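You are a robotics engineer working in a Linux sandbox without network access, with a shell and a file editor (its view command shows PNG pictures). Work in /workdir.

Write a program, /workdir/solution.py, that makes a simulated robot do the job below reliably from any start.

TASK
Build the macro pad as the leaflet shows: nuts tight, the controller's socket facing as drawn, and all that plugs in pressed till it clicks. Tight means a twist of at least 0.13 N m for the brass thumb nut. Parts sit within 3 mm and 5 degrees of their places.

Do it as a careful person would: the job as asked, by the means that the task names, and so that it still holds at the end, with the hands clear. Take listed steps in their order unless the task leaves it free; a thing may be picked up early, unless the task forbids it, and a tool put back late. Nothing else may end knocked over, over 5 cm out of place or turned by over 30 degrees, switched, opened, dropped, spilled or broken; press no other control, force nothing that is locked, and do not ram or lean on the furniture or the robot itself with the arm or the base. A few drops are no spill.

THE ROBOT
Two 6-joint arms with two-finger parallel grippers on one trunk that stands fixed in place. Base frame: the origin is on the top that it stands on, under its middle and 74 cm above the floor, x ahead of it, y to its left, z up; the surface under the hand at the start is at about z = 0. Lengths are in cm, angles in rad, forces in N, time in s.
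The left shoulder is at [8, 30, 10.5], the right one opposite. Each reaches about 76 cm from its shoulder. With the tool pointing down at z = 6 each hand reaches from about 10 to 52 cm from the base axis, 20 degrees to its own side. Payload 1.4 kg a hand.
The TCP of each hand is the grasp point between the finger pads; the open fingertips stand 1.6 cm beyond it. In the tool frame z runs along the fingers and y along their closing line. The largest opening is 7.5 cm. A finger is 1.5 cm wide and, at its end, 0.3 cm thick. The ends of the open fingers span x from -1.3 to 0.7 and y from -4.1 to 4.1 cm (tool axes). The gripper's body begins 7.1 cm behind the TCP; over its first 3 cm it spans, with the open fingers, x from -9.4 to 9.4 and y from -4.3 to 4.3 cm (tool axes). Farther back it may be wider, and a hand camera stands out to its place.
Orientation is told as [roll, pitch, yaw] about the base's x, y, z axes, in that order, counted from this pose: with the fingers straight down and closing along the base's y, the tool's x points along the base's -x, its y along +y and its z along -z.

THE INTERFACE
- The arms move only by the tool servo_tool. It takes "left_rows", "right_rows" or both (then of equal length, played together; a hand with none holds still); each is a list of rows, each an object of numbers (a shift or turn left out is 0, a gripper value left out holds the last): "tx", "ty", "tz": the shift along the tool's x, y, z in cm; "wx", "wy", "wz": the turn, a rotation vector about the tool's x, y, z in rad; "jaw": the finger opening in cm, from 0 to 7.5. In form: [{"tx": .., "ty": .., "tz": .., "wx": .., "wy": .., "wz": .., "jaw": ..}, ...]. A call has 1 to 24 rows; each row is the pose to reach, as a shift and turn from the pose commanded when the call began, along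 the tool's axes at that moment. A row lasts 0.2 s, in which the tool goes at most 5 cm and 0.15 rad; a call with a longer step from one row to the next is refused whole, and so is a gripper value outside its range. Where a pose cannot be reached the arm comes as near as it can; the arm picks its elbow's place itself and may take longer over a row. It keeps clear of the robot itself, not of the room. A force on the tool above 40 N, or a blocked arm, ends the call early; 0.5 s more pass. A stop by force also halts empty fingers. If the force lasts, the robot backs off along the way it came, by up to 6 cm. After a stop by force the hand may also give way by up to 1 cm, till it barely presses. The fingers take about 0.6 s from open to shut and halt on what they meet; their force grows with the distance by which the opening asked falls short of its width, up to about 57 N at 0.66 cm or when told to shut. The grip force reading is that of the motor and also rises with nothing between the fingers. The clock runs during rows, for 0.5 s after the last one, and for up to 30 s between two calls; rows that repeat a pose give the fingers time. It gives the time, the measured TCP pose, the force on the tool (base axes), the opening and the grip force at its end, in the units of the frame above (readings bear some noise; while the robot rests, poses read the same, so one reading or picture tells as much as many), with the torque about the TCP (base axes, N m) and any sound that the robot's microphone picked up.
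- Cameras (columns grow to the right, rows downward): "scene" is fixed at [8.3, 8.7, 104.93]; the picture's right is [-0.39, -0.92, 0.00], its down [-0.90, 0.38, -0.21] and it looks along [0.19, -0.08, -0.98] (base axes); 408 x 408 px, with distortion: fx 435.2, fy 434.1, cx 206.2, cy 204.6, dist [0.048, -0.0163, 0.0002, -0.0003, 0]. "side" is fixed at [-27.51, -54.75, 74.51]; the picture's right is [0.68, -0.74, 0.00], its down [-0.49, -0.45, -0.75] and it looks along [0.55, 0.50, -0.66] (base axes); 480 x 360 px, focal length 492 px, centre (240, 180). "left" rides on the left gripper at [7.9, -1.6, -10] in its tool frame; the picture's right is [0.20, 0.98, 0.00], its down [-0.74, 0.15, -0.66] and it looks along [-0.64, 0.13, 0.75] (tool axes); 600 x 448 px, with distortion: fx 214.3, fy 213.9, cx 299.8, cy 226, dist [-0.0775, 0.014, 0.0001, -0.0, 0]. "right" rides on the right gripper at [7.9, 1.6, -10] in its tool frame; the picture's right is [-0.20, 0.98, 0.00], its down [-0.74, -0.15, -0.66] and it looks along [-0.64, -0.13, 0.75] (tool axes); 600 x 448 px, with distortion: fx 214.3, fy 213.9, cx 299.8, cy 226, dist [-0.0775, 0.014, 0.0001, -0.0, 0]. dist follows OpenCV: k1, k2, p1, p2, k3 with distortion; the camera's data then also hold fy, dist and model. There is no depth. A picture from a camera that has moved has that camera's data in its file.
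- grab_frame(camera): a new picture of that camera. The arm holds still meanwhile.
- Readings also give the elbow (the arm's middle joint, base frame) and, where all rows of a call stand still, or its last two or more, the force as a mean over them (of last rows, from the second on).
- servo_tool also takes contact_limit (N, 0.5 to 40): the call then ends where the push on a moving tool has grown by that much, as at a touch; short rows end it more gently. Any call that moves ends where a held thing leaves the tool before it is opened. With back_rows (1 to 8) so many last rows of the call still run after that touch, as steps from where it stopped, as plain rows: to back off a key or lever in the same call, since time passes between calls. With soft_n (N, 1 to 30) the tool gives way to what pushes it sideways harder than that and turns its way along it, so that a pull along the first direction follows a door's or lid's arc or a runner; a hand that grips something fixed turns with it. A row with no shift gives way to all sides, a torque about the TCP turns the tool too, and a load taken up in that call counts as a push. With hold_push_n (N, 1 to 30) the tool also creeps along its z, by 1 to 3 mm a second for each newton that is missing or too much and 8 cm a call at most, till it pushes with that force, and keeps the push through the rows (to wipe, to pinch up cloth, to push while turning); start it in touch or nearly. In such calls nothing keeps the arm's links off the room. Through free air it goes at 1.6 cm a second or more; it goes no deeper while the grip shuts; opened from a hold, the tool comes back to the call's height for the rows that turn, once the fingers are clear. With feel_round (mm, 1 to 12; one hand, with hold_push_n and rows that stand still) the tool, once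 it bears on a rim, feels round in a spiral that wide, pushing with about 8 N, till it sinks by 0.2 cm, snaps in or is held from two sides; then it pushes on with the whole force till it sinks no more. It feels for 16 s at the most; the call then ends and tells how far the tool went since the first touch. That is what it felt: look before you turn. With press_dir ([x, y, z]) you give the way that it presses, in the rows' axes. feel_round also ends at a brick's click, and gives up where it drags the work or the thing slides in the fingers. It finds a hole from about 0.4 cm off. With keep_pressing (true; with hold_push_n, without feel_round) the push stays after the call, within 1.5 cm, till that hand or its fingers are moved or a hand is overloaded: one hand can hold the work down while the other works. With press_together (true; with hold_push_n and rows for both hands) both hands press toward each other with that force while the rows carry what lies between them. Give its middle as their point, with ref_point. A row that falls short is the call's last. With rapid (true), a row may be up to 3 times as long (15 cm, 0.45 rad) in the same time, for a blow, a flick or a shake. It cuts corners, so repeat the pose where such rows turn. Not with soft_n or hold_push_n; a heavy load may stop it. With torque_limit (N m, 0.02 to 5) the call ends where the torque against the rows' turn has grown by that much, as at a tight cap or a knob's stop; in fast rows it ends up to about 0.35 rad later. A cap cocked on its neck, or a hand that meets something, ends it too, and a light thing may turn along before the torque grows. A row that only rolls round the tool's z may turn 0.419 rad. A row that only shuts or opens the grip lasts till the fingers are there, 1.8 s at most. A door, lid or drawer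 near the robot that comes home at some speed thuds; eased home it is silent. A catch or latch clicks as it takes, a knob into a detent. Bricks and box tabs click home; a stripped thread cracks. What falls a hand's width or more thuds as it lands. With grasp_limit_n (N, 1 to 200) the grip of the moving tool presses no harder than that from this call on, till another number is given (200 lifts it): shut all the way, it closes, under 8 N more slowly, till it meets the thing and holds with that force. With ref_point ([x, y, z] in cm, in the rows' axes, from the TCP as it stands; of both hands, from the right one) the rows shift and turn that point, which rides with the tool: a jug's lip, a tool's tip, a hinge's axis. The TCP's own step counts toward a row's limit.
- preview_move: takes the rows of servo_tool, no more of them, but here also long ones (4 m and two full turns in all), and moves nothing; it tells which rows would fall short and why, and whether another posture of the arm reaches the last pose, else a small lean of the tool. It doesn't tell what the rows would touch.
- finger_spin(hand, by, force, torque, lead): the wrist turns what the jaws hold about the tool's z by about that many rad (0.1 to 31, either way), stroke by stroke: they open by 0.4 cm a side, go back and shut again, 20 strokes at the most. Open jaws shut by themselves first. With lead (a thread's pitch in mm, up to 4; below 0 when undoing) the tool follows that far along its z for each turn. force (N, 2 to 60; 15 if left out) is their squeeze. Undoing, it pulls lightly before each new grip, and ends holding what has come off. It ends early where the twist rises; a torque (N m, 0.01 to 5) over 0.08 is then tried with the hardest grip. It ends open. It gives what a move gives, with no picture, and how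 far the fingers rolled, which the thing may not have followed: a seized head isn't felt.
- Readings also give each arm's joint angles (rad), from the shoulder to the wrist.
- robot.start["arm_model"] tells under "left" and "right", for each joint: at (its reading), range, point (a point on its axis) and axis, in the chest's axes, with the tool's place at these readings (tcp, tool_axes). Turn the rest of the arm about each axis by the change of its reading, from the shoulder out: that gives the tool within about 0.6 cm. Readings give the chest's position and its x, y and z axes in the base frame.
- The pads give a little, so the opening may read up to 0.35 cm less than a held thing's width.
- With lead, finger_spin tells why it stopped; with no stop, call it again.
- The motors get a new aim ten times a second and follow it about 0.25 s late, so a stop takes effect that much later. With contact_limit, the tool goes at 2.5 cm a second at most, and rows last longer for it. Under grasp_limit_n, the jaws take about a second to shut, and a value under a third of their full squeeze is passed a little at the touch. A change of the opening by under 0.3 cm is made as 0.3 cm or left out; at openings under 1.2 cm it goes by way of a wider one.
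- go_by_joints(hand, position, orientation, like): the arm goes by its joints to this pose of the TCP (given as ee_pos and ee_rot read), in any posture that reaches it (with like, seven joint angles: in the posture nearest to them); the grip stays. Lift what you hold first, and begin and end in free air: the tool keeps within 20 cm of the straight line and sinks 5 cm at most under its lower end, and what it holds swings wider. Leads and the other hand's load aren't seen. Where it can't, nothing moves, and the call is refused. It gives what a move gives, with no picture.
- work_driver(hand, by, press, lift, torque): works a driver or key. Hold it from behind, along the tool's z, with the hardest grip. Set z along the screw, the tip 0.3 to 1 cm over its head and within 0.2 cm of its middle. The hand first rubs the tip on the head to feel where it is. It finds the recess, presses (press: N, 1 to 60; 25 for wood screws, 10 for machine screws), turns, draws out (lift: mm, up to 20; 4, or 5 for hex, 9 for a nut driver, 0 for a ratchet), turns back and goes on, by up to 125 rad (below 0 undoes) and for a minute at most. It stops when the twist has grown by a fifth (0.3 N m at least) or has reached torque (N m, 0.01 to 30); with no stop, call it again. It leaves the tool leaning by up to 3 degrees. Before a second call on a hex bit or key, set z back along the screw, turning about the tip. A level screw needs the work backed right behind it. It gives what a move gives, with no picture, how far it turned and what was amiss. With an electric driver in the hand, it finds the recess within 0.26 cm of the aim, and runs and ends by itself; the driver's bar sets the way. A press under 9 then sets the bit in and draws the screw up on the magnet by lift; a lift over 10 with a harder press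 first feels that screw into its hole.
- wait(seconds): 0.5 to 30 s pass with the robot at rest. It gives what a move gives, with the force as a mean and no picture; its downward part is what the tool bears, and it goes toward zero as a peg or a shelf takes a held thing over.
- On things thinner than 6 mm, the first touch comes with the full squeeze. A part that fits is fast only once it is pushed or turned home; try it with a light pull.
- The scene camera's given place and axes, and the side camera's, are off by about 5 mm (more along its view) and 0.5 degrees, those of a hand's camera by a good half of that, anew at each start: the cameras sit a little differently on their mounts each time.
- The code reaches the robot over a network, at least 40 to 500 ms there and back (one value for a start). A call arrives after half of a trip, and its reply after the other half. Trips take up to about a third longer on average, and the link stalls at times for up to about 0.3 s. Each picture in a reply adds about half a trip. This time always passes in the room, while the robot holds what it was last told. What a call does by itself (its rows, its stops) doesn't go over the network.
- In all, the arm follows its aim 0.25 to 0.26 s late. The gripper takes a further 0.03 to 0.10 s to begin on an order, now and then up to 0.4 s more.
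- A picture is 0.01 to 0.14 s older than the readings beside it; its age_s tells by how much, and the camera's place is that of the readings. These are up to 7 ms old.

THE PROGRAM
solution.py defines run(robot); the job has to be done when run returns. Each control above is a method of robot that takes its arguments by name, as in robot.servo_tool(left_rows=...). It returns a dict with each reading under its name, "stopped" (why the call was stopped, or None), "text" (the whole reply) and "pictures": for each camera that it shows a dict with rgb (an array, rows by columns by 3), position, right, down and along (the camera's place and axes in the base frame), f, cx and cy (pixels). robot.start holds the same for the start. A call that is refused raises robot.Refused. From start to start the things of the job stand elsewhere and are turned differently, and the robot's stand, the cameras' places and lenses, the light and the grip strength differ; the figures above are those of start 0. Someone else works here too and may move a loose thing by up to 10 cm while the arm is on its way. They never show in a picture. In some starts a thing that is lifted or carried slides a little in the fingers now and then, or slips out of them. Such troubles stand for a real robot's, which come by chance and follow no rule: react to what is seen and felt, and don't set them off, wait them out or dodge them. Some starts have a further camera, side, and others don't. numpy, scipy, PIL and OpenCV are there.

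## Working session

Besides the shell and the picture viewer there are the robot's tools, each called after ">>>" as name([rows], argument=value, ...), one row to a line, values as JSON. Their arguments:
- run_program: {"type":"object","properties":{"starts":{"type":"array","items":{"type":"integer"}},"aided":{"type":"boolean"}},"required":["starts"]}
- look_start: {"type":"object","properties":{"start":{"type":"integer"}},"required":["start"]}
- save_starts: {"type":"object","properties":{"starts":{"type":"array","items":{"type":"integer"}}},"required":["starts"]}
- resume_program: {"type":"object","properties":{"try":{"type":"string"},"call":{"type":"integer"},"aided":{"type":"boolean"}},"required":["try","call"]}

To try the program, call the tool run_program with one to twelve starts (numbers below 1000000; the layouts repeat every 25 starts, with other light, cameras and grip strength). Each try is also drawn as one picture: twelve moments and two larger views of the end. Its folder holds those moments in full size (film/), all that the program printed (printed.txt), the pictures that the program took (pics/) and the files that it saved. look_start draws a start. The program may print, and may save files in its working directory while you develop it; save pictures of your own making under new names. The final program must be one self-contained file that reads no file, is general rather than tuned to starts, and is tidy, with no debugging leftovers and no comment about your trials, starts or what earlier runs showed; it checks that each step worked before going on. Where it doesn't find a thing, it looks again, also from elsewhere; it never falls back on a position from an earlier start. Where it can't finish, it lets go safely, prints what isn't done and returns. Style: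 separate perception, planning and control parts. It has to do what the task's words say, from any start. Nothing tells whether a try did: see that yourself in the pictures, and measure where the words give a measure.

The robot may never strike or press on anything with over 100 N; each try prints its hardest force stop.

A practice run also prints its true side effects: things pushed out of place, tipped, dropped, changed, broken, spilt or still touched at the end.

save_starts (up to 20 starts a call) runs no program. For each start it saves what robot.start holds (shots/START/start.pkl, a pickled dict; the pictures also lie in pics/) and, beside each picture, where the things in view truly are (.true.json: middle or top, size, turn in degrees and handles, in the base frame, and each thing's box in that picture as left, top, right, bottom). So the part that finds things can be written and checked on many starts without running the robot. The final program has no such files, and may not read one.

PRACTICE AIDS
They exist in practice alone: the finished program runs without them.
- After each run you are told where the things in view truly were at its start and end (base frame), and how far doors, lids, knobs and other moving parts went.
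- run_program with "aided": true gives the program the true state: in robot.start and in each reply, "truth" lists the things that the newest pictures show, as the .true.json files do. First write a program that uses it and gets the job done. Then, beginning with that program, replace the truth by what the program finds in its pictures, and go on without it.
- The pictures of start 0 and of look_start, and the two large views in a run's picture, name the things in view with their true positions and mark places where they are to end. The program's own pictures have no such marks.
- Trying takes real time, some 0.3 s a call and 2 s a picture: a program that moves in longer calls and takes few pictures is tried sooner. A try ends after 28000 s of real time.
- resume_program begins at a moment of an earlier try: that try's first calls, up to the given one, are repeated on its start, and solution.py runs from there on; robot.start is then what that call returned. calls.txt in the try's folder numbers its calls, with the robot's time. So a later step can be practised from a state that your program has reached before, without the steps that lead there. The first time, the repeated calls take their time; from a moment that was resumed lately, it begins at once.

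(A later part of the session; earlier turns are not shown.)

>>> run_program(starts=[39,40,43,44,45,47,49,51,31,35,41,42], aided=true)

```text
start 39: the program ran to its end; ended at 1678 s after 1074 calls; force stops 0; side effects: none; picture: runs/059_start39/film.png
truly, at the start (base frame, cm): macro pad base middle [22.1, -1.9, 1.6], turned 9.0 degrees; cork sheet middle [39.6, -8.0, 1.3], turned -90.0 degrees; green circuit board middle [26.4, -34.2, 2.3], turned 116.0 degrees; white spacer middle [40.3, -32.4, 1.3], turned -89.0 degrees; macro pad switch plate middle [24.2, 15.5, 1.4], turned -90.0 degrees; orange top frame middle [39.6, 15.5, 1.4], turned -90.0 degrees; brass thumb nut middle [52.4, -38.1, 0.7], turned -120.0 degrees; brass thumb nut middle [54.2, 18.1, 0.7], turned 153.0 degrees; blue controller board middle [45.8, -1.1, 0.6], turned -168.0 degrees; small display middle [42.4, -20.0, 0.5], turned 114.0 degrees; red key switch middle [24.9, -17.7, 0.8], turned 141.0 degrees; yellow key switch middle [13.8, -13.4, 0.8], turned 120.0 degrees; green key switch middle [46.0, -33.6, 0.8], turned 142.0 degrees; blue key switch middle [19.8, -22.5, 0.8], turned -61.0 degrees; red keycap middle [33.1, -13.4, 0.6], turned 12.0 degrees; yellow keycap middle [41.3, 8.7, 0.6], turned 104.0 degrees
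truly, at the end (base frame, cm): macro pad base middle [22.1, -2.0, 1.6], turned 9.0 degrees; cork sheet middle [22.1, -2.1, 1.0], turned -171.0 degrees; green circuit board middle [22.1, -2.1, 2.1], turned 9.0 degrees; white spacer middle [22.0, -2.0, 1.3], turned -171.0 degrees; macro pad switch plate middle [22.1, -2.0, 1.6], turned 9.0 degrees; orange top frame middle [22.1, -2.1, 1.9], turned -171.0 degrees; brass thumb nut middle [13.4, -3.4, 2.7], turned 73.0 degrees; brass thumb nut middle [30.8, -0.7, 2.7], turned -76.0 degrees; blue controller board middle [16.4, -2.9, 1.8], turned 9.0 degrees; small display middle [16.7, -2.7, 3.4], turned 9.0 degrees; red key switch middle [18.9, -2.5, 2.0], turned 99.0 degrees; yellow key switch middle [20.8, -2.2, 2.0], turned 98.0 degrees; green key switch middle [22.6, -1.9, 2.0], turned 99.0 degrees; blue key switch middle [24.5, -1.6, 2.0], turned -171.0 degrees; red keycap middle [18.9, -2.5, 3.0], turned 9.0 degrees; yellow keycap middle [20.8, -2.2, 3.0], turned -171.0 degrees
gave up plug in the display
done

start 40: the program ran to its end; ended at 1788 s after 1008 calls; force stops 0; side effects: none; picture: runs/059_start40/film.png
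truly, at the start (base frame, cm): macro pad base middle [15.8, -17.2, 1.6], turned -91.0 degrees; cork sheet middle [40.1, -27.4, 1.3], turned -89.0 degrees; green circuit board middle [26.5, -50.8, 2.3], turned -74.0 degrees; white spacer middle [37.2, -51.4, 0.8], turned -88.0 degrees; macro pad switch plate middle [24.2, -4.5, 1.4], turned -90.0 degrees; orange top frame middle [41.1, -4.6, 1.4], turned -90.0 degrees; brass thumb nut middle [25.4, -33.2, 0.7], turned -28.0 degrees; brass thumb nut middle [29.7, -8.2, 0.7], turned 71.0 degrees; blue controller board middle [19.4, -50.3, 0.6], turned -44.0 degrees; small display middle [6.8, -9.4, 0.5], turned -93.0 degrees; red key switch middle [46.3, -26.9, 0.8], turned 70.0 degrees; yellow key switch middle [13.0, -42.1, 0.8], turned -87.0 degrees; green key switch middle [26.9, -37.7, 0.8], turned 174.0 degrees; blue key switch middle [20.6, -36.5, 0.8], turned 123.0 degrees; red keycap middle [33.5, -28.6, 0.6], turned -42.0 degrees; yellow keycap middle [23.8, -22.5, 0.6], turned -173.0 degrees
truly, at the end (base frame, cm): macro pad base middle [15.7, -5.9, 1.6], turned -91.0 degrees; cork sheet middle [15.7, -5.9, 1.0], turned -91.0 degrees; green circuit board middle [15.7, -5.9, 2.1], turned -91.0 degrees; white spacer middle [15.8, -5.9, 1.4], turned 89.0 degrees; macro pad switch plate middle [15.7, -5.9, 1.6], turned -91.0 degrees; orange top frame middle [15.7, -5.9, 1.9], turned -91.0 degrees; brass thumb nut middle [15.9, 2.9, 2.7], turned -149.0 degrees; brass thumb nut middle [15.6, -14.7, 2.7], turned -116.0 degrees; blue controller board middle [15.8, -0.1, 1.8], turned -91.0 degrees; small display middle [15.8, -0.1, 2.6], turned -92.0 degrees; red key switch middle [15.7, -2.6, 2.0], turned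 -90.0 degrees; yellow key switch middle [15.7, -4.5, 2.0], turned 90.0 degrees; green key switch middle [15.7, -6.4, 2.0], turned -90.0 degrees; blue key switch middle [15.7, -8.3, 2.0], turned 180.0 degrees; red keycap middle [15.7, -2.6, 3.0], turned 0.0 degrees; yellow keycap middle [15.7, -4.5, 3.0], turned -91.0 degrees
gave up plug in the green keycap

start 43: the program ran to its end; ended at 1576 s after 999 calls; force stops 0; side effects: pad switch red is still touched; picture: runs/059_start43/film.png
truly, at the start (base frame, cm): macro pad base middle [26.9, -10.6, 1.6], turned 90.0 degrees; cork sheet middle [39.6, -8.0, 1.3], turned -90.0 degrees; green circuit board middle [39.9, -29.2, 2.5], turned -70.0 degrees; white spacer middle [40.6, -32.1, 1.3], turned -99.0 degrees; macro pad switch plate middle [24.2, 15.5, 1.4], turned -90.0 degrees; orange top frame middle [42.4, 15.9, 0.8], turned -94.0 degrees; brass thumb nut middle [25.6, -29.0, 0.7], turned 43.0 degrees; brass thumb nut middle [21.1, -1.5, 0.7], turned 4.0 degrees; blue controller board middle [33.7, -3.1, 0.6], turned 174.0 degrees; small display middle [17.7, -1.6, 0.5], turned 177.0 degrees; red key switch middle [32.4, 1.5, 0.8], turned 101.0 degrees; yellow key switch middle [15.0, -41.9, 0.8], turned 48.0 degrees; green key switch middle [23.5, -43.7, 0.8], turned -134.0 degrees; blue key switch middle [18.1, -27.2, 0.8], turned 45.0 degrees; red keycap middle [15.2, -16.0, 0.6], turned 21.0 degrees; yellow keycap middle [29.3, 23.1, 0.6], turned -89.0 degrees
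truly, at the end (base frame, cm): macro pad base middle [26.6, -10.6, 1.6], turned 89.0 degrees; cork sheet middle [26.5, -10.6, 1.0], turned -91.0 degrees; green circuit board middle [26.5, -10.5, 2.1], turned -91.0 degrees; white spacer middle [26.5, -10.5, 1.4], turned -91.0 degrees; macro pad switch plate middle [26.5, -10.5, 1.6], turned -91.0 degrees; orange top frame middle [26.5, -10.5, 1.9], turned 89.0 degrees; brass thumb nut middle [26.7, -1.8, 2.7], turned -128.0 degrees; brass thumb nut middle [26.4, -19.4, 2.7], turned 114.0 degrees; blue controller board middle [26.7, -4.7, 1.8], turned -91.0 degrees; small display middle [26.8, -7.3, 1.7], turned 22.0 degrees; red key switch middle [26.4, -7.5, 3.0], turned 179.0 degrees; green key switch middle [23.5, -43.7, 0.8], turned -134.0 degrees; blue key switch middle [18.1, -27.2, 0.8], turned 45.0 degrees; red keycap middle [15.2, -16.0, 0.6], turned 21.0 degrees; yellow keycap middle [29.3, 23.1, 0.6], turned -89.0 degrees; green keycap middle [17.8, -6.5, 0.6], turned 11.0 degrees
gave up plug in the display

start 44: the program ran to its end; ended at 1459 s after 890 calls; force stops 0; side effects: none; picture: runs/059_start44/film.png
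truly, at the start (base frame, cm): macro pad base middle [24.2, -18.0, 1.6], turned -90.0 degrees; cork sheet middle [39.6, -18.0, 1.3], turned -90.0 degrees; green circuit board middle [19.5, -41.9, 1.9], turned 61.0 degrees; white spacer middle [42.2, -41.1, 0.8], turned -91.0 degrees; macro pad switch plate middle [25.3, 5.1, 1.4], turned -86.0 degrees; orange top frame middle [39.6, 5.5, 1.4], turned -90.0 degrees; brass thumb nut middle [31.3, -38.7, 0.7], turned 38.0 degrees; brass thumb nut middle [34.1, -15.5, 0.7], turned 23.0 degrees; blue controller board middle [12.8, -18.2, 0.6], turned 4.0 degrees; small display middle [32.4, -20.3, 0.5], turned 2.0 degrees; red key switch middle [18.7, -14.8, 0.8], turned -71.0 degrees; yellow key switch middle [30.9, -25.2, 0.8], turned 94.0 degrees; green key switch middle [12.5, -7.7, 0.8], turned -149.0 degrees; blue key switch middle [36.0, -30.7, 0.8], turned -146.0 degrees; red keycap middle [33.9, -6.9, 0.6], turned -62.0 degrees; yellow keycap middle [44.7, 11.5, 0.6], turned 159.0 degrees
truly, at the end (base frame, cm): macro pad base middle [24.1, -18.0, 1.6], turned -91.0 degrees; cork sheet middle [24.1, -18.0, 1.0], turned -91.0 degrees; green circuit board middle [24.1, -18.0, 2.1], turned -91.0 degrees; white spacer middle [24.0, -18.0, 1.4], turned 89.0 degrees; macro pad switch plate middle [24.0, -17.9, 1.6], turned -91.0 degrees; orange top frame middle [24.1, -18.0, 1.9], turned -91.0 degrees; brass thumb nut middle [24.2, -9.2, 2.7], turned 149.0 degrees; brass thumb nut middle [24.0, -26.8, 2.7], turned 109.0 degrees; blue controller board middle [24.3, -12.2, 1.8], turned -91.0 degrees; small display middle [24.2, -12.2, 2.6], turned 89.0 degrees; red key switch middle [24.1, -14.7, 2.0], turned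 -1.0 degrees; yellow key switch middle [24.1, -16.6, 2.0], turned 179.0 degrees; green key switch middle [24.0, -18.5, 2.0], turned -91.0 degrees; blue key switch middle [24.0, -20.4, 2.0], turned 89.0 degrees; red keycap middle [24.1, -14.7, 3.0], turned -1.0 degrees; yellow keycap middle [24.1, -16.6, 3.0], turned 89.0 degrees
done

start 45: the program ran to its end; ended at 498 s after 236 calls; force stops 0; side effects: none; picture: runs/059_start45/film.png
truly, at the start (base frame, cm): macro pad base middle [24.1, -41.6, 1.6], turned -94.0 degrees; cork sheet middle [39.0, -43.3, 1.3], turned -91.0 degrees; green circuit board middle [24.9, -74.1, 1.8], turned -176.0 degrees; white spacer middle [39.6, -66.5, 1.3], turned -90.0 degrees; macro pad switch plate middle [23.4, -19.6, 1.4], turned -83.0 degrees; orange top frame middle [43.1, -18.9, 0.8], turned -90.0 degrees; brass thumb nut middle [12.2, -56.3, 0.7], turned 109.0 degrees; brass thumb nut middle [32.1, -22.0, 0.7], turned 145.0 degrees; blue controller board middle [31.4, -45.7, 0.6], turned -81.0 degrees; small display middle [15.8, -45.6, 0.5], turned -35.0 degrees; red key switch middle [30.9, -33.4, 0.8], turned -162.0 degrees; yellow key switch middle [29.1, -57.6, 0.8], turned 49.0 degrees; green key switch middle [44.9, -43.0, 0.8], turned 65.0 degrees; blue key switch middle [16.0, -53.5, 0.8], turned -5.0 degrees; red keycap middle [6.5, -45.2, 0.6], turned -94.0 degrees; yellow keycap middle [15.7, -23.7, 0.6], turned 57.0 degrees
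truly, at the end (base frame, cm): macro pad base middle [24.1, -41.6, 1.6], turned -94.0 degrees; cork sheet middle [24.1, -41.6, 1.0], turned 86.0 degrees; green circuit board middle [24.9, -70.2, 2.9], turned 180.0 degrees; white spacer middle [39.6, -66.5, 1.3], turned -90.0 degrees; macro pad switch plate middle [23.4, -19.6, 1.4], turned -83.0 degrees; orange top frame middle [43.1, -18.9, 0.8], turned -90.0 degrees; brass thumb nut middle [12.2, -56.3, 0.7], turned 109.0 degrees; brass thumb nut middle [32.1, -22.0, 0.7], turned 145.0 degrees; blue controller board middle [31.4, -45.7, 0.6], turned -81.0 degrees; small display middle [15.8, -45.6, 0.5], turned -35.0 degrees; red key switch middle [30.9, -33.4, 0.8], turned -162.0 degrees; yellow key switch middle [29.1, -57.6, 0.8], turned 49.0 degrees; green key switch middle [44.9, -43.0, 0.8], turned 65.0 degrees; blue key switch middle [16.0, -53.5, 0.8], turned -5.0 degrees; red keycap middle [6.5, -45.2, 0.6], turned -94.0 degrees; yellow keycap middle [15.7, -23.7, 0.6], turned 57.0 degrees
gave up lay the circuit board

start 47: the program ran to its end; ended at 1845 s after 1016 calls; force stops 0; side effects: pad cap blue is still touched; picture: runs/059_start47/film.png
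truly, at the start (base frame, cm): macro pad base middle [18.8, -14.0, 1.6], turned -174.0 degrees; cork sheet middle [39.6, -8.0, 1.3], turned -90.0 degrees; green circuit board middle [21.9, -30.8, 2.3], turned 106.0 degrees; white spacer middle [40.1, -30.8, 1.3], turned -87.0 degrees; macro pad switch plate middle [27.3, 15.2, 1.4], turned -88.0 degrees; orange top frame middle [36.4, 15.6, 0.8], turned -87.0 degrees; brass thumb nut middle [32.7, -9.8, 0.7], turned 1.0 degrees; brass thumb nut middle [32.6, -0.1, 0.7], turned -76.0 degrees; blue controller board middle [8.4, 6.4, 0.6], turned -125.0 degrees; small display middle [32.7, -25.3, 0.5], turned -34.0 degrees; red key switch middle [32.7, -14.8, 0.8], turned -130.0 degrees; yellow key switch middle [28.7, -35.3, 0.8], turned -122.0 degrees; green key switch middle [24.5, -2.0, 0.8], turned 2.0 degrees; blue key switch middle [21.3, -0.4, 0.8], turned -99.0 degrees; red keycap middle [14.2, 6.8, 0.6], turned 11.0 degrees; yellow keycap middle [27.1, -5.8, 0.6], turned -112.0 degrees
truly, at the end (base frame, cm): macro pad base middle [19.0, -12.1, 1.6], turned 171.0 degrees; cork sheet middle [19.0, -12.1, 1.0], turned -9.0 degrees; green circuit board middle [19.0, -12.1, 2.1], turned 171.0 degrees; white spacer middle [19.0, -12.1, 1.4], turned -9.0 degrees; macro pad switch plate middle [19.0, -12.1, 1.6], turned 171.0 degrees; orange top frame middle [18.9, -12.1, 1.9], turned 171.0 degrees; brass thumb nut middle [10.3, -10.7, 2.7], turned -42.0 degrees; blue controller board middle [24.7, -13.1, 1.8], turned 171.0 degrees; small display middle [24.7, -13.0, 2.6], turned -9.0 degrees; red key switch middle [22.2, -12.6, 2.0], turned 171.0 degrees; yellow key switch middle [20.4, -12.3, 2.0], turned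 171.0 degrees; green key switch middle [18.5, -12.0, 2.0], turned 81.0 degrees; blue key switch middle [16.6, -11.8, 2.3], turned 81.0 degrees; red keycap middle [22.2, -12.6, 3.0], turned -9.0 degrees; yellow keycap middle [20.4, -12.3, 3.0], turned -9.0 degrees; green keycap middle [18.5, -12.0, 3.0], turned -9.0 degrees
gave up plug in the blue switch

start 49: the program ran to its end; ended at 1355 s after 957 calls; force stops 0; side effects: none; picture: runs/059_start49/film.png
truly, at the start (base frame, cm): macro pad base middle [15.8, -15.2, 1.6], turned -10.0 degrees; cork sheet middle [39.6, -8.0, 1.3], turned -90.0 degrees; green circuit board middle [35.8, -36.1, 2.4], turned 173.0 degrees; white spacer middle [39.8, -31.3, 1.3], turned -91.0 degrees; macro pad switch plate middle [27.1, 11.3, 1.4], turned -90.0 degrees; orange top frame middle [37.8, 15.3, 0.8], turned -90.0 degrees; brass thumb nut middle [34.0, -39.5, 0.7], turned 174.0 degrees; brass thumb nut middle [24.4, -5.7, 0.7], turned 151.0 degrees; blue controller board middle [31.0, -11.6, 0.6], turned 22.0 degrees; small display middle [45.7, -0.5, 0.5], turned -176.0 degrees; red key switch middle [32.6, -44.4, 0.8], turned -102.0 degrees; yellow key switch middle [27.6, -29.1, 0.8], turned 98.0 degrees; green key switch middle [18.8, -7.7, 0.8], turned 70.0 degrees; blue key switch middle [30.6, -32.5, 0.8], turned 172.0 degrees; red keycap middle [9.0, 13.8, 0.6], turned 148.0 degrees; yellow keycap middle [16.6, 0.1, 0.6], turned -50.0 degrees
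truly, at the end (base frame, cm): macro pad base middle [18.9, -14.2, 1.6], turned -26.0 degrees; cork sheet middle [18.9, -14.3, 1.0], turned -27.0 degrees; green circuit board middle [18.9, -14.3, 2.1], turned 154.0 degrees; white spacer middle [18.9, -14.2, 1.4], turned -27.0 degrees; macro pad switch plate middle [18.9, -14.2, 1.6], turned 154.0 degrees; orange top frame middle [18.9, -14.2, 1.9], turned -26.0 degrees; brass thumb nut middle [11.0, -10.3, 2.7], turned -67.0 degrees; brass thumb nut middle [26.8, -18.2, 2.7], turned -80.0 degrees; blue controller board middle [24.1, -16.9, 1.8], turned 154.0 degrees; small display middle [24.1, -16.8, 2.6], turned -26.0 degrees; red key switch middle [21.8, -15.6, 2.0], turned 64.0 degrees; yellow key switch middle [20.1, -14.8, 2.0], turned -116.0 degrees; green key switch middle [18.4, -14.0, 2.0], turned 154.0 degrees; blue key switch middle [16.7, -13.1, 2.0], turned -26.0 degrees; red keycap middle [21.8, -15.6, 3.0], turned -27.0 degrees; yellow keycap middle [20.1, -14.8, 3.0], turned 63.0 degrees
done

start 51: the program ran to its end; ended at 1119 s after 784 calls; force stops 0; side effects: none; picture: runs/059_start51/film.png
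truly, at the start (base frame, cm): macro pad base middle [24.2, -38.0, 1.6], turned -90.0 degrees; cork sheet middle [39.6, -38.0, 1.3], turned -90.0 degrees; green circuit board middle [9.4, -57.4, 1.7], turned -27.0 degrees; white spacer middle [39.1, -61.6, 1.3], turned -88.0 degrees; macro pad switch plate middle [22.8, -13.6, 1.4], turned -89.0 degrees; orange top frame middle [39.6, -14.5, 1.4], turned -90.0 degrees; brass thumb nut middle [30.1, -34.1, 0.7], turned -126.0 degrees; brass thumb nut middle [31.0, -17.6, 0.7], turned 25.0 degrees; blue controller board middle [5.6, -52.1, 0.6], turned 99.0 degrees; small display middle [30.5, -63.3, 0.5], turned -53.0 degrees; red key switch middle [28.7, -21.8, 0.8], turned -55.0 degrees; yellow key switch middle [33.4, -42.1, 0.8], turned 131.0 degrees; green key switch middle [17.6, -40.5, 0.8], turned -159.0 degrees; blue key switch middle [24.0, -61.4, 0.8], turned 139.0 degrees; red keycap middle [15.6, -10.4, 0.6], turned -38.0 degrees; yellow keycap middle [31.6, -28.7, 0.6], turned 50.0 degrees
truly, at the end (base frame, cm): macro pad base middle [23.8, -38.0, 1.6], turned -90.0 degrees; cork sheet middle [23.8, -38.0, 1.0], turned -90.0 degrees; green circuit board middle [23.8, -38.0, 2.1], turned 90.0 degrees; white spacer middle [23.8, -38.0, 1.4], turned -90.0 degrees; macro pad switch plate middle [23.8, -38.0, 1.6], turned 90.0 degrees; orange top frame middle [23.8, -38.0, 1.9], turned -90.0 degrees; brass thumb nut middle [23.8, -46.8, 2.7], turned 9.0 degrees; brass thumb nut middle [23.8, -29.2, 2.7], turned 159.0 degrees; blue controller board middle [23.7, -43.8, 1.8], turned 91.0 degrees; small display middle [23.8, -43.8, 2.6], turned -91.0 degrees; red key switch middle [23.8, -41.2, 2.0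], turned 180.0 degrees; yellow key switch middle [23.8, -39.3, 2.0], turned -180.0 degrees; green key switch middle [23.8, -37.4, 2.0], turned -90.0 degrees; blue key switch middle [23.8, -35.5, 2.0], turned -180.0 degrees; red keycap middle [23.8, -41.2, 3.0], turned 180.0 degrees; yellow keycap middle [23.8, -39.3, 3.0], turned 89.0 degrees
gave up plug in the knob
done

start 31: the program ran to its end; ended at 1194 s after 811 calls; force stops 0; side effects: none; picture: runs/059_start31/film.png
truly, at the start (base frame, cm): macro pad base middle [24.7, -17.6, 1.6], turned -93.0 degrees; cork sheet middle [39.6, -18.0, 1.3], turned -90.0 degrees; green circuit board middle [37.1, -34.0, 2.5], turned 61.0 degrees; white spacer middle [39.6, -41.5, 1.3], turned -90.0 degrees; macro pad switch plate middle [24.2, 5.5, 1.4], turned -90.0 degrees; orange top frame middle [39.6, 5.5, 1.4], turned -90.0 degrees; brass thumb nut middle [45.9, -50.6, 0.7], turned -139.0 degrees; brass thumb nut middle [33.4, -12.2, 0.7], turned -180.0 degrees; blue controller board middle [5.6, 13.1, 0.6], turned -7.0 degrees; small display middle [16.8, -43.3, 0.5], turned 117.0 degrees; red key switch middle [13.9, -14.3, 0.8], turned -61.0 degrees; yellow key switch middle [50.1, -45.9, 0.8], turned 56.0 degrees; green key switch middle [44.8, -30.8, 0.8], turned -23.0 degrees; blue key switch middle [28.6, -47.7, 0.8], turned -36.0 degrees; red keycap middle [8.7, -3.4, 0.6], turned 95.0 degrees; yellow keycap middle [16.0, -10.6, 0.6], turned 178.0 degrees
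truly, at the end (base frame, cm): macro pad base middle [24.8, -17.5, 1.6], turned -92.0 degrees; cork sheet middle [24.8, -17.5, 1.0], turned -92.0 degrees; green circuit board middle [24.9, -17.5, 2.1], turned -92.0 degrees; white spacer middle [24.8, -17.5, 1.4], turned -92.0 degrees; macro pad switch plate middle [24.8, -17.5, 1.6], turned -92.0 degrees; orange top frame middle [24.8, -17.5, 1.9], turned -92.0 degrees; brass thumb nut middle [25.2, -8.7, 2.7], turned -84.0 degrees; brass thumb nut middle [24.5, -26.3, 2.7], turned -72.0 degrees; blue controller board middle [25.1, -11.7, 1.8], turned -93.0 degrees; small display middle [25.1, -11.7, 2.6], turned -92.0 degrees; red key switch middle [24.9, -14.2, 2.0], turned -3.0 degrees; yellow key switch middle [24.8, -16.1, 2.0], turned 178.0 degrees; green key switch middle [24.8, -18.0, 2.0], turned 176.0 degrees; blue key switch middle [24.7, -19.9, 2.0], turned 178.0 degrees; red keycap middle [24.9, -14.2, 3.0], turned 87.0 degrees; yellow keycap middle [24.8, -16.1, 3.0], turned -93.0 degrees
done

start 35: the program ran to its end; ended at 1095 s after 763 calls; force stops 0; side effects: none; picture: runs/059_start35/film.png
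truly, at the start (base frame, cm): macro pad base middle [24.6, -29.7, 1.6], turned -88.0 degrees; cork sheet middle [39.6, -28.0, 1.3], turned -90.0 degrees; green circuit board middle [15.7, -50.1, 2.0], turned 38.0 degrees; white spacer middle [39.6, -51.5, 1.3], turned -90.0 degrees; macro pad switch plate middle [22.6, -7.4, 1.4], turned -90.0 degrees; orange top frame middle [41.7, -4.9, 1.4], turned -106.0 degrees; brass thumb nut middle [47.2, -50.2, 0.7], turned 61.0 degrees; brass thumb nut middle [3.6, -9.4, 0.7], turned -62.0 degrees; blue controller board middle [17.0, -47.0, 0.6], turned 9.0 degrees; small display middle [32.3, -54.8, 0.5], turned 84.0 degrees; red key switch middle [18.2, -22.0, 0.8], turned -158.0 degrees; yellow key switch middle [32.5, -32.1, 0.8], turned 124.0 degrees; green key switch middle [30.2, -41.1, 0.8], turned 73.0 degrees; blue key switch middle [14.7, -29.3, 0.8], turned -179.0 degrees; red keycap middle [33.9, -36.7, 0.6], turned -78.0 degrees; yellow keycap middle [30.9, -27.5, 0.6], turned -95.0 degrees
truly, at the end (base frame, cm): macro pad base middle [24.5, -29.7, 1.6], turned -90.0 degrees; cork sheet middle [24.5, -29.7, 1.0], turned -90.0 degrees; green circuit board middle [24.4, -29.7, 2.1], turned 90.0 degrees; white spacer middle [24.5, -29.6, 1.4], turned -90.0 degrees; macro pad switch plate middle [24.4, -29.7, 1.6], turned 90.0 degrees; orange top frame middle [24.4, -29.6, 1.9], turned -90.0 degrees; brass thumb nut middle [24.5, -38.5, 2.7], turned -137.0 degrees; brass thumb nut middle [24.4, -20.9, 2.7], turned 31.0 degrees; blue controller board middle [24.4, -35.5, 1.8], turned 90.0 degrees; small display middle [24.5, -35.5, 2.6], turned -90.0 degrees; red key switch middle [24.5, -33.0, 2.0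], turned -180.0 degrees; yellow key switch middle [24.5, -31.1, 2.0], turned -180.0 degrees; blue key switch middle [24.4, -27.3, 2.0], turned -90.0 degrees; red keycap middle [24.5, -33.0, 3.0], turned 0.0 degrees; yellow keycap middle [24.5, -31.1, 3.0], turned -89.0 degrees; green keycap middle [24.4, -29.2, 3.0], turned 90.0 degrees
done

start 41: the program ran to its end; ended at 1309 s after 896 calls; force stops 0; side effects: none; picture: runs/059_start41/film.png
truly, at the start (base frame, cm): macro pad base middle [25.3, -46.3, 1.6], turned -77.0 degrees; cork sheet middle [39.9, -43.4, 1.3], turned -88.0 degrees; green circuit board middle [27.9, -65.9, 2.2], turned 32.0 degrees; white spacer middle [39.6, -66.5, 1.3], turned -90.0 degrees; macro pad switch plate middle [23.5, -18.8, 1.4], turned -93.0 degrees; orange top frame middle [39.5, -19.0, 1.4], turned -90.0 degrees; brass thumb nut middle [46.6, -74.4, 0.7], turned -123.0 degrees; brass thumb nut middle [13.4, -32.0, 0.7], turned -125.0 degrees; blue controller board middle [32.8, -23.4, 0.6], turned 52.0 degrees; small display middle [50.1, -69.1, 0.5], turned -96.0 degrees; red key switch middle [14.1, -63.7, 0.8], turned 30.0 degrees; yellow key switch middle [13.9, -76.9, 0.8], turned 58.0 degrees; green key switch middle [33.6, -28.6, 0.8], turned 74.0 degrees; blue key switch middle [19.7, -32.8, 0.8], turned 59.0 degrees; red keycap middle [47.3, -31.7, 0.6], turned 42.0 degrees; yellow keycap middle [43.9, -21.0, 0.6], turned -5.0 degrees
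truly, at the end (base frame, cm): macro pad base middle [25.2, -46.4, 1.6], turned -79.0 degrees; cork sheet middle [25.2, -46.3, 1.0], turned -79.0 degrees; green circuit board middle [25.1, -46.4, 2.1], turned 102.0 degrees; white spacer middle [25.2, -46.3, 1.4], turned -78.0 degrees; macro pad switch plate middle [25.2, -46.4, 1.6], turned 102.0 degrees; orange top frame middle [25.2, -46.4, 1.9], turned 102.0 degrees; brass thumb nut middle [26.9, -55.0, 2.7], turned 23.0 degrees; brass thumb nut middle [23.4, -37.7, 2.7], turned 21.0 degrees; blue controller board middle [26.3, -52.1, 1.8], turned 101.0 degrees; small display middle [26.3, -52.1, 2.6], turned -78.0 degrees; green key switch middle [25.0, -45.8, 2.0], turned 12.0 degrees; blue key switch middle [24.7, -44.0, 2.0], turned -79.0 degrees; red keycap middle [25.8, -49.6, 3.0], turned -79.0 degrees; yellow keycap middle [25.4, -47.7, 3.0], turned -169.0 degrees; green keycap middle [25.0, -45.8, 3.0], turned 101.0 degrees; blue keycap middle [24.7, -44.0, 3.0], turned -169.0 degrees
done

start 42: the program ran to its end; ended at 256 s after 169 calls; force stops 0; side effects: none; picture: runs/059_start42/film.png
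truly, at the start (base frame, cm): macro pad base middle [26.7, -38.2, 1.6], turned -98.0 degrees; cork sheet middle [41.7, -38.6, 1.3], turned -88.0 degrees; green circuit board middle [40.3, -58.8, 2.6], turned -100.0 degrees; white spacer middle [42.4, -62.1, 0.8], turned -88.0 degrees; macro pad switch plate middle [24.2, -14.5, 1.4], turned -90.0 degrees; orange top frame middle [39.6, -14.5, 1.4], turned -90.0 degrees; brass thumb nut middle [35.7, -64.7, 0.7], turned -18.0 degrees; brass thumb nut middle [34.0, -6.7, 0.7], turned 168.0 degrees; blue controller board middle [50.6, -7.8, 0.6], turned -105.0 degrees; small display middle [17.2, -60.6, 0.5], turned 106.0 degrees; red key switch middle [34.7, -35.2, 0.8], turned -96.0 degrees; yellow key switch middle [19.2, -32.0, 0.8], turned 175.0 degrees; blue key switch middle [7.9, -45.5, 0.8], turned -63.0 degrees; red keycap middle [31.9, -18.2, 0.6], turned 152.0 degrees; yellow keycap middle [17.7, -19.9, 0.6], turned -179.0 degrees; green keycap middle [22.3, -60.6, 0.6], turned -124.0 degrees
truly, at the end (base frame, cm): macro pad base middle [26.7, -38.2, 1.6], turned -98.0 degrees; cork sheet middle [26.7, -38.3, 1.0], turned -98.0 degrees; green circuit board middle [26.7, -38.2, 2.2], turned 82.0 degrees; white spacer middle [41.9, -61.7, 0.8], turned -89.0 degrees; macro pad switch plate middle [24.2, -14.5, 1.4], turned -90.0 degrees; orange top frame middle [39.6, -14.5, 1.4], turned -90.0 degrees; brass thumb nut middle [35.7, -64.7, 0.7], turned -18.0 degrees; brass thumb nut middle [34.0, -6.7, 0.7], turned 168.0 degrees; blue controller board middle [50.6, -7.8, 0.6], turned -105.0 degrees; small display middle [17.2, -60.6, 0.5], turned 106.0 degrees; red key switch middle [34.7, -35.2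, 0.8], turned -96.0 degrees; yellow key switch middle [19.2, -32.0, 0.8], turned 175.0 degrees; green key switch middle [9.3, -70.6, 0.8], turned 130.0 degrees; blue key switch middle [7.9, -45.5, 0.8], turned -63.0 degrees; red keycap middle [31.9, -18.2, 0.6], turned 152.0 degrees; yellow keycap middle [17.7, -19.9, 0.6], turned -179.0 degrees
gave up lay the spacer
```

```bash
cd /workdir; for d in runs/059*; do echo "## $d"; grep -E "TROUBLE|EXCEPTION|GAVE|DONE|ENOUGH|end real|leant|SHOVE|SWING" $d/log.txt | cut -c1-170; done
```

```text
## runs/059_start31
1191.2 c810 DONE
1194.2 c811 end real 2645 s
## runs/059_start35
1090.2 c762 DONE
1094.9 c763 end real 2382 s
## runs/059_start39
 564.2 c351 TROUBLE something beside the nut is in the fingers' way ['attempt', 'insert', 'fetch', 'take', 'close_on']
 953.8 c616 TROUBLE the fingers have missed the display ['<module>', 'attempt', 'insert', 'press_home', 'close_on']
1027.7 c658 TROUBLE the display is not to be seen ['attempt', 'insert', 'fetch', 'uncover', 'locate']
1110.9 c701 TROUBLE the display is not to be seen ['attempt', 'insert', 'fetch', 'uncover', 'locate']
1185.3 c739 TROUBLE the display is not to be seen ['attempt', 'insert', 'fetch', 'uncover', 'locate']
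1271.3 c781 TROUBLE the display is not to be seen ['attempt', 'insert', 'fetch', 'uncover', 'locate']
1271.3 c781 GAVE UP
1673.4 c1073 DONE
1678.1 c1074 end real 3388 s
## runs/059_start40
 207.5 c129 TROUBLE the spacer has slipped ['thread', 'look_past', 'travel', 'follow', 'play']
1458.9 c871 TROUBLE the green keycap is not to be seen ['attempt', 'insert', 'fetch', 'uncover', 'locate']
1540.9 c905 TROUBLE the green keycap is not to be seen ['attempt', 'insert', 'fetch', 'uncover', 'locate']
1612.4 c937 TROUBLE the green keycap is not to be seen ['attempt', 'insert', 'fetch', 'uncover', 'locate']
1699.7 c973 TROUBLE the green keycap is not to be seen ['attempt', 'insert', 'fetch', 'uncover', 'locate']
1787.1 c1008 TROUBLE the green keycap is not to be seen ['attempt', 'insert', 'fetch', 'uncover', 'locate']
1787.1 c1008 GAVE UP
1787.1 c1008 ENOUGH
1787.1 c1008 end real 3440 s
## runs/059_start41
1102.6 c728 TROUBLE something beside the red keycap is in the fingers' way ['attempt', 'insert', 'fetch', 'take', 'close_on']
1114.0 c739 TROUBLE something beside the red keycap is in the fingers' way ['attempt', 'insert', 'fetch', 'take', 'close_on']
1306.8 c895 DONE
1308.9 c896 end real 2825 s
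## runs/059_start42
 214.2 c125 TROUBLE something beside the spacer is in the fingers' way ['lay', 'lower', 'fetch', 'take', 'close_on']
 224.2 c136 TROUBLE something beside the spacer is in the fingers' way ['lay', 'lower', 'fetch', 'take', 'close_on']
 232.1 c144 TROUBLE something beside the spacer is in the fingers' way ['lay', 'lower', 'fetch', 'take', 'close_on']
 242.2 c155 TROUBLE something beside the spacer is in the fingers' way ['lay', 'lower', 'fetch', 'take', 'close_on']
 252.3 c166 TROUBLE something beside the spacer is in the fingers' way ['lay', 'lower', 'fetch', 'take', 'close_on']
 252.3 c166 GAVE UP
 256.4 c169 end real 482 s
## runs/059_start43
 292.1 c190 TROUBLE the top frame has slipped ['lay', 'lower', 'thread', 'nudge', 'play']
 766.4 c464 TROUBLE something beside the controller is in the fingers' way ['attempt', 'insert', 'fetch', 'take', 'close_on']
 898.9 c576 TROUBLE the fingers have missed the display ['<module>', 'attempt', 'insert', 'press_home', 'close_on']
 973.3 c620 TROUBLE the display is not to be seen ['attempt', 'insert', 'fetch', 'uncover', 'locate']
1052.1 c661 TROUBLE the display is not to be seen ['attempt', 'insert', 'fetch', 'uncover', 'locate']
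1134.0 c704 TROUBLE the display is not to be seen ['attempt', 'insert', 'fetch', 'uncover', 'locate']
1216.0 c746 TROUBLE the display is not to be seen ['attempt', 'insert', 'fetch', 'uncover', 'locate']
1216.0 c746 GAVE UP
1275.2 c805 TROUBLE the red switch does not go into its seat ['_run_module_as_main', '_run_code', '<module>', 'attempt', 'insert']
1436.2 c909 TROUBLE the red switch does not go into its seat ['_run_module_as_main', '_run_code', '<module>', 'attempt', 'insert']
1575.6 c999 ENOUGH
1575.6 c999 end real 3470 s
## runs/059_start44
 190.0 c100 TROUBLE the spacer has slipped ['lower', 'fetch', 'take', 'follow', 'play']
 886.2 c498 TROUBLE the fingers have missed the display ['attempt', 'insert', 'fetch', 'take', 'close_on']
1455.9 c889 DONE
1459.1 c890 end real 2886 s
## runs/059_start45
 133.2 c68 TROUBLE something beside the circuit board is in the fingers' way ['lay', 'lower', 'fetch', 'take', 'close_on']
 156.5 c84 TROUBLE the fingers have missed the circuit board ['lay', 'lower', 'fetch', 'take', 'close_on']
 184.5 c99 SHOVE circuit board [ 25.17 -71.05   2.76] y180 t82.5 0.6 right [array([ 25.24, -73.17,   1.86]), array([ 25.15, -70.42,   1.86])] [-0.07  2.   -0.  ]
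 203.8 c106 SHOVE circuit board [ 25.14 -71.15   2.52] y-180 t81.5 0.5 right [array([ 25.17, -73.31,   1.86]), array([ 25.13, -70.56,   1.86])] [-0.03  2.   -0.  ]
 221.0 c112 SHOVE circuit board [ 24.95 -71.17   2.56] y-180 t81.9 0.5 right [array([ 24.84, -73.31,   1.86]), array([ 24.98, -70.56,   1.86])] [ 0.1  2.  -0. ]
 287.2 c142 TROUBLE the circuit board is not to be seen ['lay', 'lower', 'fetch', 'uncover', 'locate']
 360.6 c175 TROUBLE the circuit board is not to be seen ['lay', 'lower', 'fetch', 'uncover', 'locate']
 437.6 c207 SHOVE circuit board [ 19.54 -69.92   5.45] y2 t27.7 0.0 right [array([ 19.33, -65.7 ,   1.86]), array([ 19.47, -68.44,   1.86])] [ 0.1 -2.  -0. ]
 494.0 c235 TROUBLE the circuit board is not to be seen ['lay', 'lower', 'fetch', 'uncover', 'locate']
 494.0 c235 GAVE UP
 498.1 c236 end real 858 s
## runs/059_start47
 279.9 c158 TROUBLE the top frame has slipped ['thread', 'look_past', 'travel', 'follow', 'play']
1223.4 c701 TROUBLE the blue switch has slipped ['insert', 'touch_rim', 'travel', 'follow', 'play']
1328.1 c748 TROUBLE the blue switch is not to be seen ['attempt', 'insert', 'fetch', 'uncover', 'locate']
1433.7 c794 TROUBLE the blue switch is not to be seen ['attempt', 'insert', 'fetch', 'uncover', 'locate']
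1538.2 c839 TROUBLE the blue switch is not to be seen ['attempt', 'insert', 'fetch', 'uncover', 'locate']
1642.1 c883 TROUBLE the blue switch is not to be seen ['attempt', 'insert', 'fetch', 'uncover', 'locate']
1642.1 c883 GAVE UP
1844.7 c1016 ENOUGH
1844.7 c1016 end real 3510 s
## runs/059_start49
 214.9 c165 TROUBLE something beside the top frame is in the fingers' way ['lay', 'lower', 'fetch', 'take', 'close_on']
1349.1 c956 DONE
1354.5 c957 end real 3005 s
## runs/059_start51
 803.9 c515 TROUBLE the yellow switch has slipped ['insert', 'fetch', 'take', 'follow', 'play']
 964.3 c654 TROUBLE the green keycap has slipped ['put_aside', 'put_down', 'travel', 'follow', 'play']
1081.3 c758 TROUBLE the fingers have missed the knob ['insert', 'fetch', 'put_aside', 'take', 'close_on']
1093.1 c770 TROUBLE the arm did not get there ['insert', 'fetch', 'put_aside', 'take', 'follow']
1093.1 c770 SWING [ 47.09 -64.84   6.94] y132 t156.1
1113.6 c783 TROUBLE there is no way to move the knob ['<module>', 'attempt', 'insert', 'fetch', 'put_aside']
1113.6 c783 TROUBLE there is no way to move the knob ['<module>', 'attempt', 'insert', 'fetch', 'put_aside']
1113.6 c783 TROUBLE there is no way to move the knob ['<module>', 'attempt', 'insert', 'fetch', 'put_aside']
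1113.6 c783 GAVE UP
1113.6 c783 DONE
1118.8 c784 end real 2460 s
```

```bash
cd /workdir && cat lg.sh; ./lg.sh 059_start39 560 620 260; echo; ./lg.sh 059_start43 520 580 260
```

```text
#!/bin/bash
# lg.sh run from_call to_call [width] [exclude regex]
awk -v a=$2 -v b=$3 '{c=substr($2,2)+0; if (c>=a && c<=b) print}' runs/$1/log.txt | grep -vE "${5:-zzzz}" | sed -e 's/np.float64//g; s/  */ /g; s/\[ /[/g; s/ \]/]/g; s/true-bel/tb/; s/the commanded pose is now the measured one//; s/.\(_run_module_as_main\|_run_code\|<module>\|attempt\).,//g' | cut -c1-${4:-200}
 886.0 c561 TOP False [0.06 0.51 0.64] w2.47 gf54.0 F[-0.5, -3.0, 9.3] tb [-0.04 0. -0.32] dy0 tilt2
 897.1 c572 shut w2.89 tips 2.66 moved 0.01
 897.1 c572 closed w2.89 gf49.6 F[-0.4, -0.2, 0.4] [0.05 -0.01 -0.03 0.08 0.15 0.01]
 898.6 c574 in hand NO 11/22 [0.08 0.01 0. -0. -0. 0.] tb [-0. 0.13 0.22] dy-0 tilt1
 898.6 c574 pad 123/140 good=True [-0.05 -0.1 0. -0.49]
 902.3 c578 in hand ok 16/23 [-0.28 -0. -0.01 0. 0. -0.] tb [-0.13 0.02 0.22] dy-0 tilt1
 902.3 c578 pad 122/137 good=True [-0.1 -0. 0.01 -0.48]
 902.3 c578 rim [0.39 -0.48 0.07] held moved [-0.32 -0.01 0.05] w2.89 gf50.1 F[-0.2, 1.5, 5.8] tb [-0.17 0.02 0.28] dy-0 tilt1 yaw 2 True err -0.26
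 902.3 c578 seek True 0
 908.5 c582 home False [0.31 -0.47 0.] w2.89 gf49.7 F[0.0, -2.5, 9.0] tb [-0.09 0.04 0.34] dy-0 tilt1
 921.7 c593 TOP False [0.63 -0.48 1.35] w0.84 gf18.0 F[-0.8, -2.3, 12.0] tb [-0.51 0.39 -0.6] dy-1 tilt50
 926.0 c597 ! ["right hand out of reach, approached as far as the arm can: row 1 (row 1: the arm can't take that pose from this posture; short by 0.0 cm and 0.07 rad)"]
 937.8 c604 shut w0.84 tips 2.73 moved 0.29
 943.6 c608 shut w2.51 tips 2.14 moved -0.04
 948.6 c612 shut w2.51 tips 2.14 moved 0.01
 953.8 c616 shut w2.51 tips 2.10 moved 0.00
 953.8 c616 TROUBLE the fingers have missed the display [  'insert', 'press_home', 'close_on']
 953.8 c616 fingers [17.04 -2.59 3.66] y-170 t178.8 w2.51 gf51.7 F[0.4, 2.0, 4.7]
 956.1 c619 search display 1 views: None

 831.5 c521 in hand NO 11/19 [0.24 -0.01 0. -0. -0. 0.] tb [-0.11 -0.1 0.03] dy0 tilt1
 831.5 c521 pad 185/212 good=True [-0.03 -0.11 -0.19 -0.29]
 831.5 c521 rim [0.02 0.05 0.24] held moved [-0.06 -0. 0.08] w0.9 gf29.8 F[-0.5, -0.1, 3.3] tb [-0.2 -0.11 0.1] dy0 tilt1 yaw 90 True err -0.18
 831.5 c521 seek True 0
 834.5 c523 ! ['heard: snap']
 835.9 c524 home True [0.08 -0.02 0.02] w0.9 gf29.5 F[-0.1, 1.1, 7.5] tb [-0.12 -0.06 0.12] dy0 tilt0
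 837.9 c526 ===== 13 plug in the display (real 2152 s, cpu 38)
 837.9 c526 take display [17.78 -1.45 0.] y-4 t0.0 left cost 0.2 yaw 0 at [0. 0. 1.98] pitch 0 fit=True touch=False
 839.6 c528 confirm [0.09 -0.09 0. 0. 0. 0.25] tb [-0.17 -0.06 0.01] dy1 tilt0 ['ay 0.94']
 845.5 c534 shut w2.9 tips 0.32 moved -0.19
 845.5 c534 closed w2.9 gf50.1 F[0.4, 0.5, 0.0] [0.04 -0.01 0.1 -0.1 0.11 0.34]
 846.9 c536 in hand ok 21/22 [-0.15 -0. 0. 0. 0. -0.01] tb [-0.17 -0.08 0.08] dy-0 tilt3
 846.9 c536 taken w2.9 gf50.8 F[-0.3, 0.9, -0.1] held [0.19 -0. 0.1 -0. 0. 0.01] tb [-0.19 -0.08 0.08] dy-0 tilt3
 850.7 c538 in hand NO 7/22 [0.01 -0. -0. 0. -0. -0.] tb [-0.1 0.08 0.05] dy-0 tilt4
 850.7 c538 pad 134/149 good=True [-0.01 -0.16 -0.17 -0.35]
 855.7 c544 in hand NO 14/22 [0.01 -0. -0. 0. -0. -0.] tb [-0.13 0.08 0.08] dy0 tilt3
 855.7 c544 pad 118/134 good=True [0.03 -0.16 -0.19 -0.47]
 855.7 c544 rim [0.11 0.33 0.38] held moved [-0.06 0.01 0.09] w2.9 gf50.1 F[0.7, -1.2, 5.8] tb [-0.15 0.15 0.17] dy0 tilt3 yaw 0 True err 0.09
 863.9 c548 seek True 4 [-0.11 0.08 0.39] [0.08 0. 0.38] [0.03 -0.03 0.38] [0.18 0.05 0.14]
 868.0 c551 ! ['heard: snap']
 869.4 c552 ! ['heard: pop']
 869.4 c552 home False [0.18 0.12 -0.01] w2.88 gf49.9 F[-2.3, 2.2, 10.7] tb [-0.22 0.1 0.36] dy-1 tilt2
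 886.1 c563 TOP False [0.48 0.09 0.45] w2.8 gf52.9 F[1.0, -1.9, 11.8] tb [-0.2 0.1 0.21] dy0 tilt13
 898.9 c576 shut w0.0 tips 3.02 moved 0.05
 898.9 c576 TROUBLE the fingers have missed the display [  'insert', 'press_home', 'close_on']
 898.9 c576 fingers [26.88 -4.84 4.58] y90 t179.8 w0.0 gf0.1 F[0.5, 0.4, -0.2]
 901.3 c579 search display 1 views: None
```

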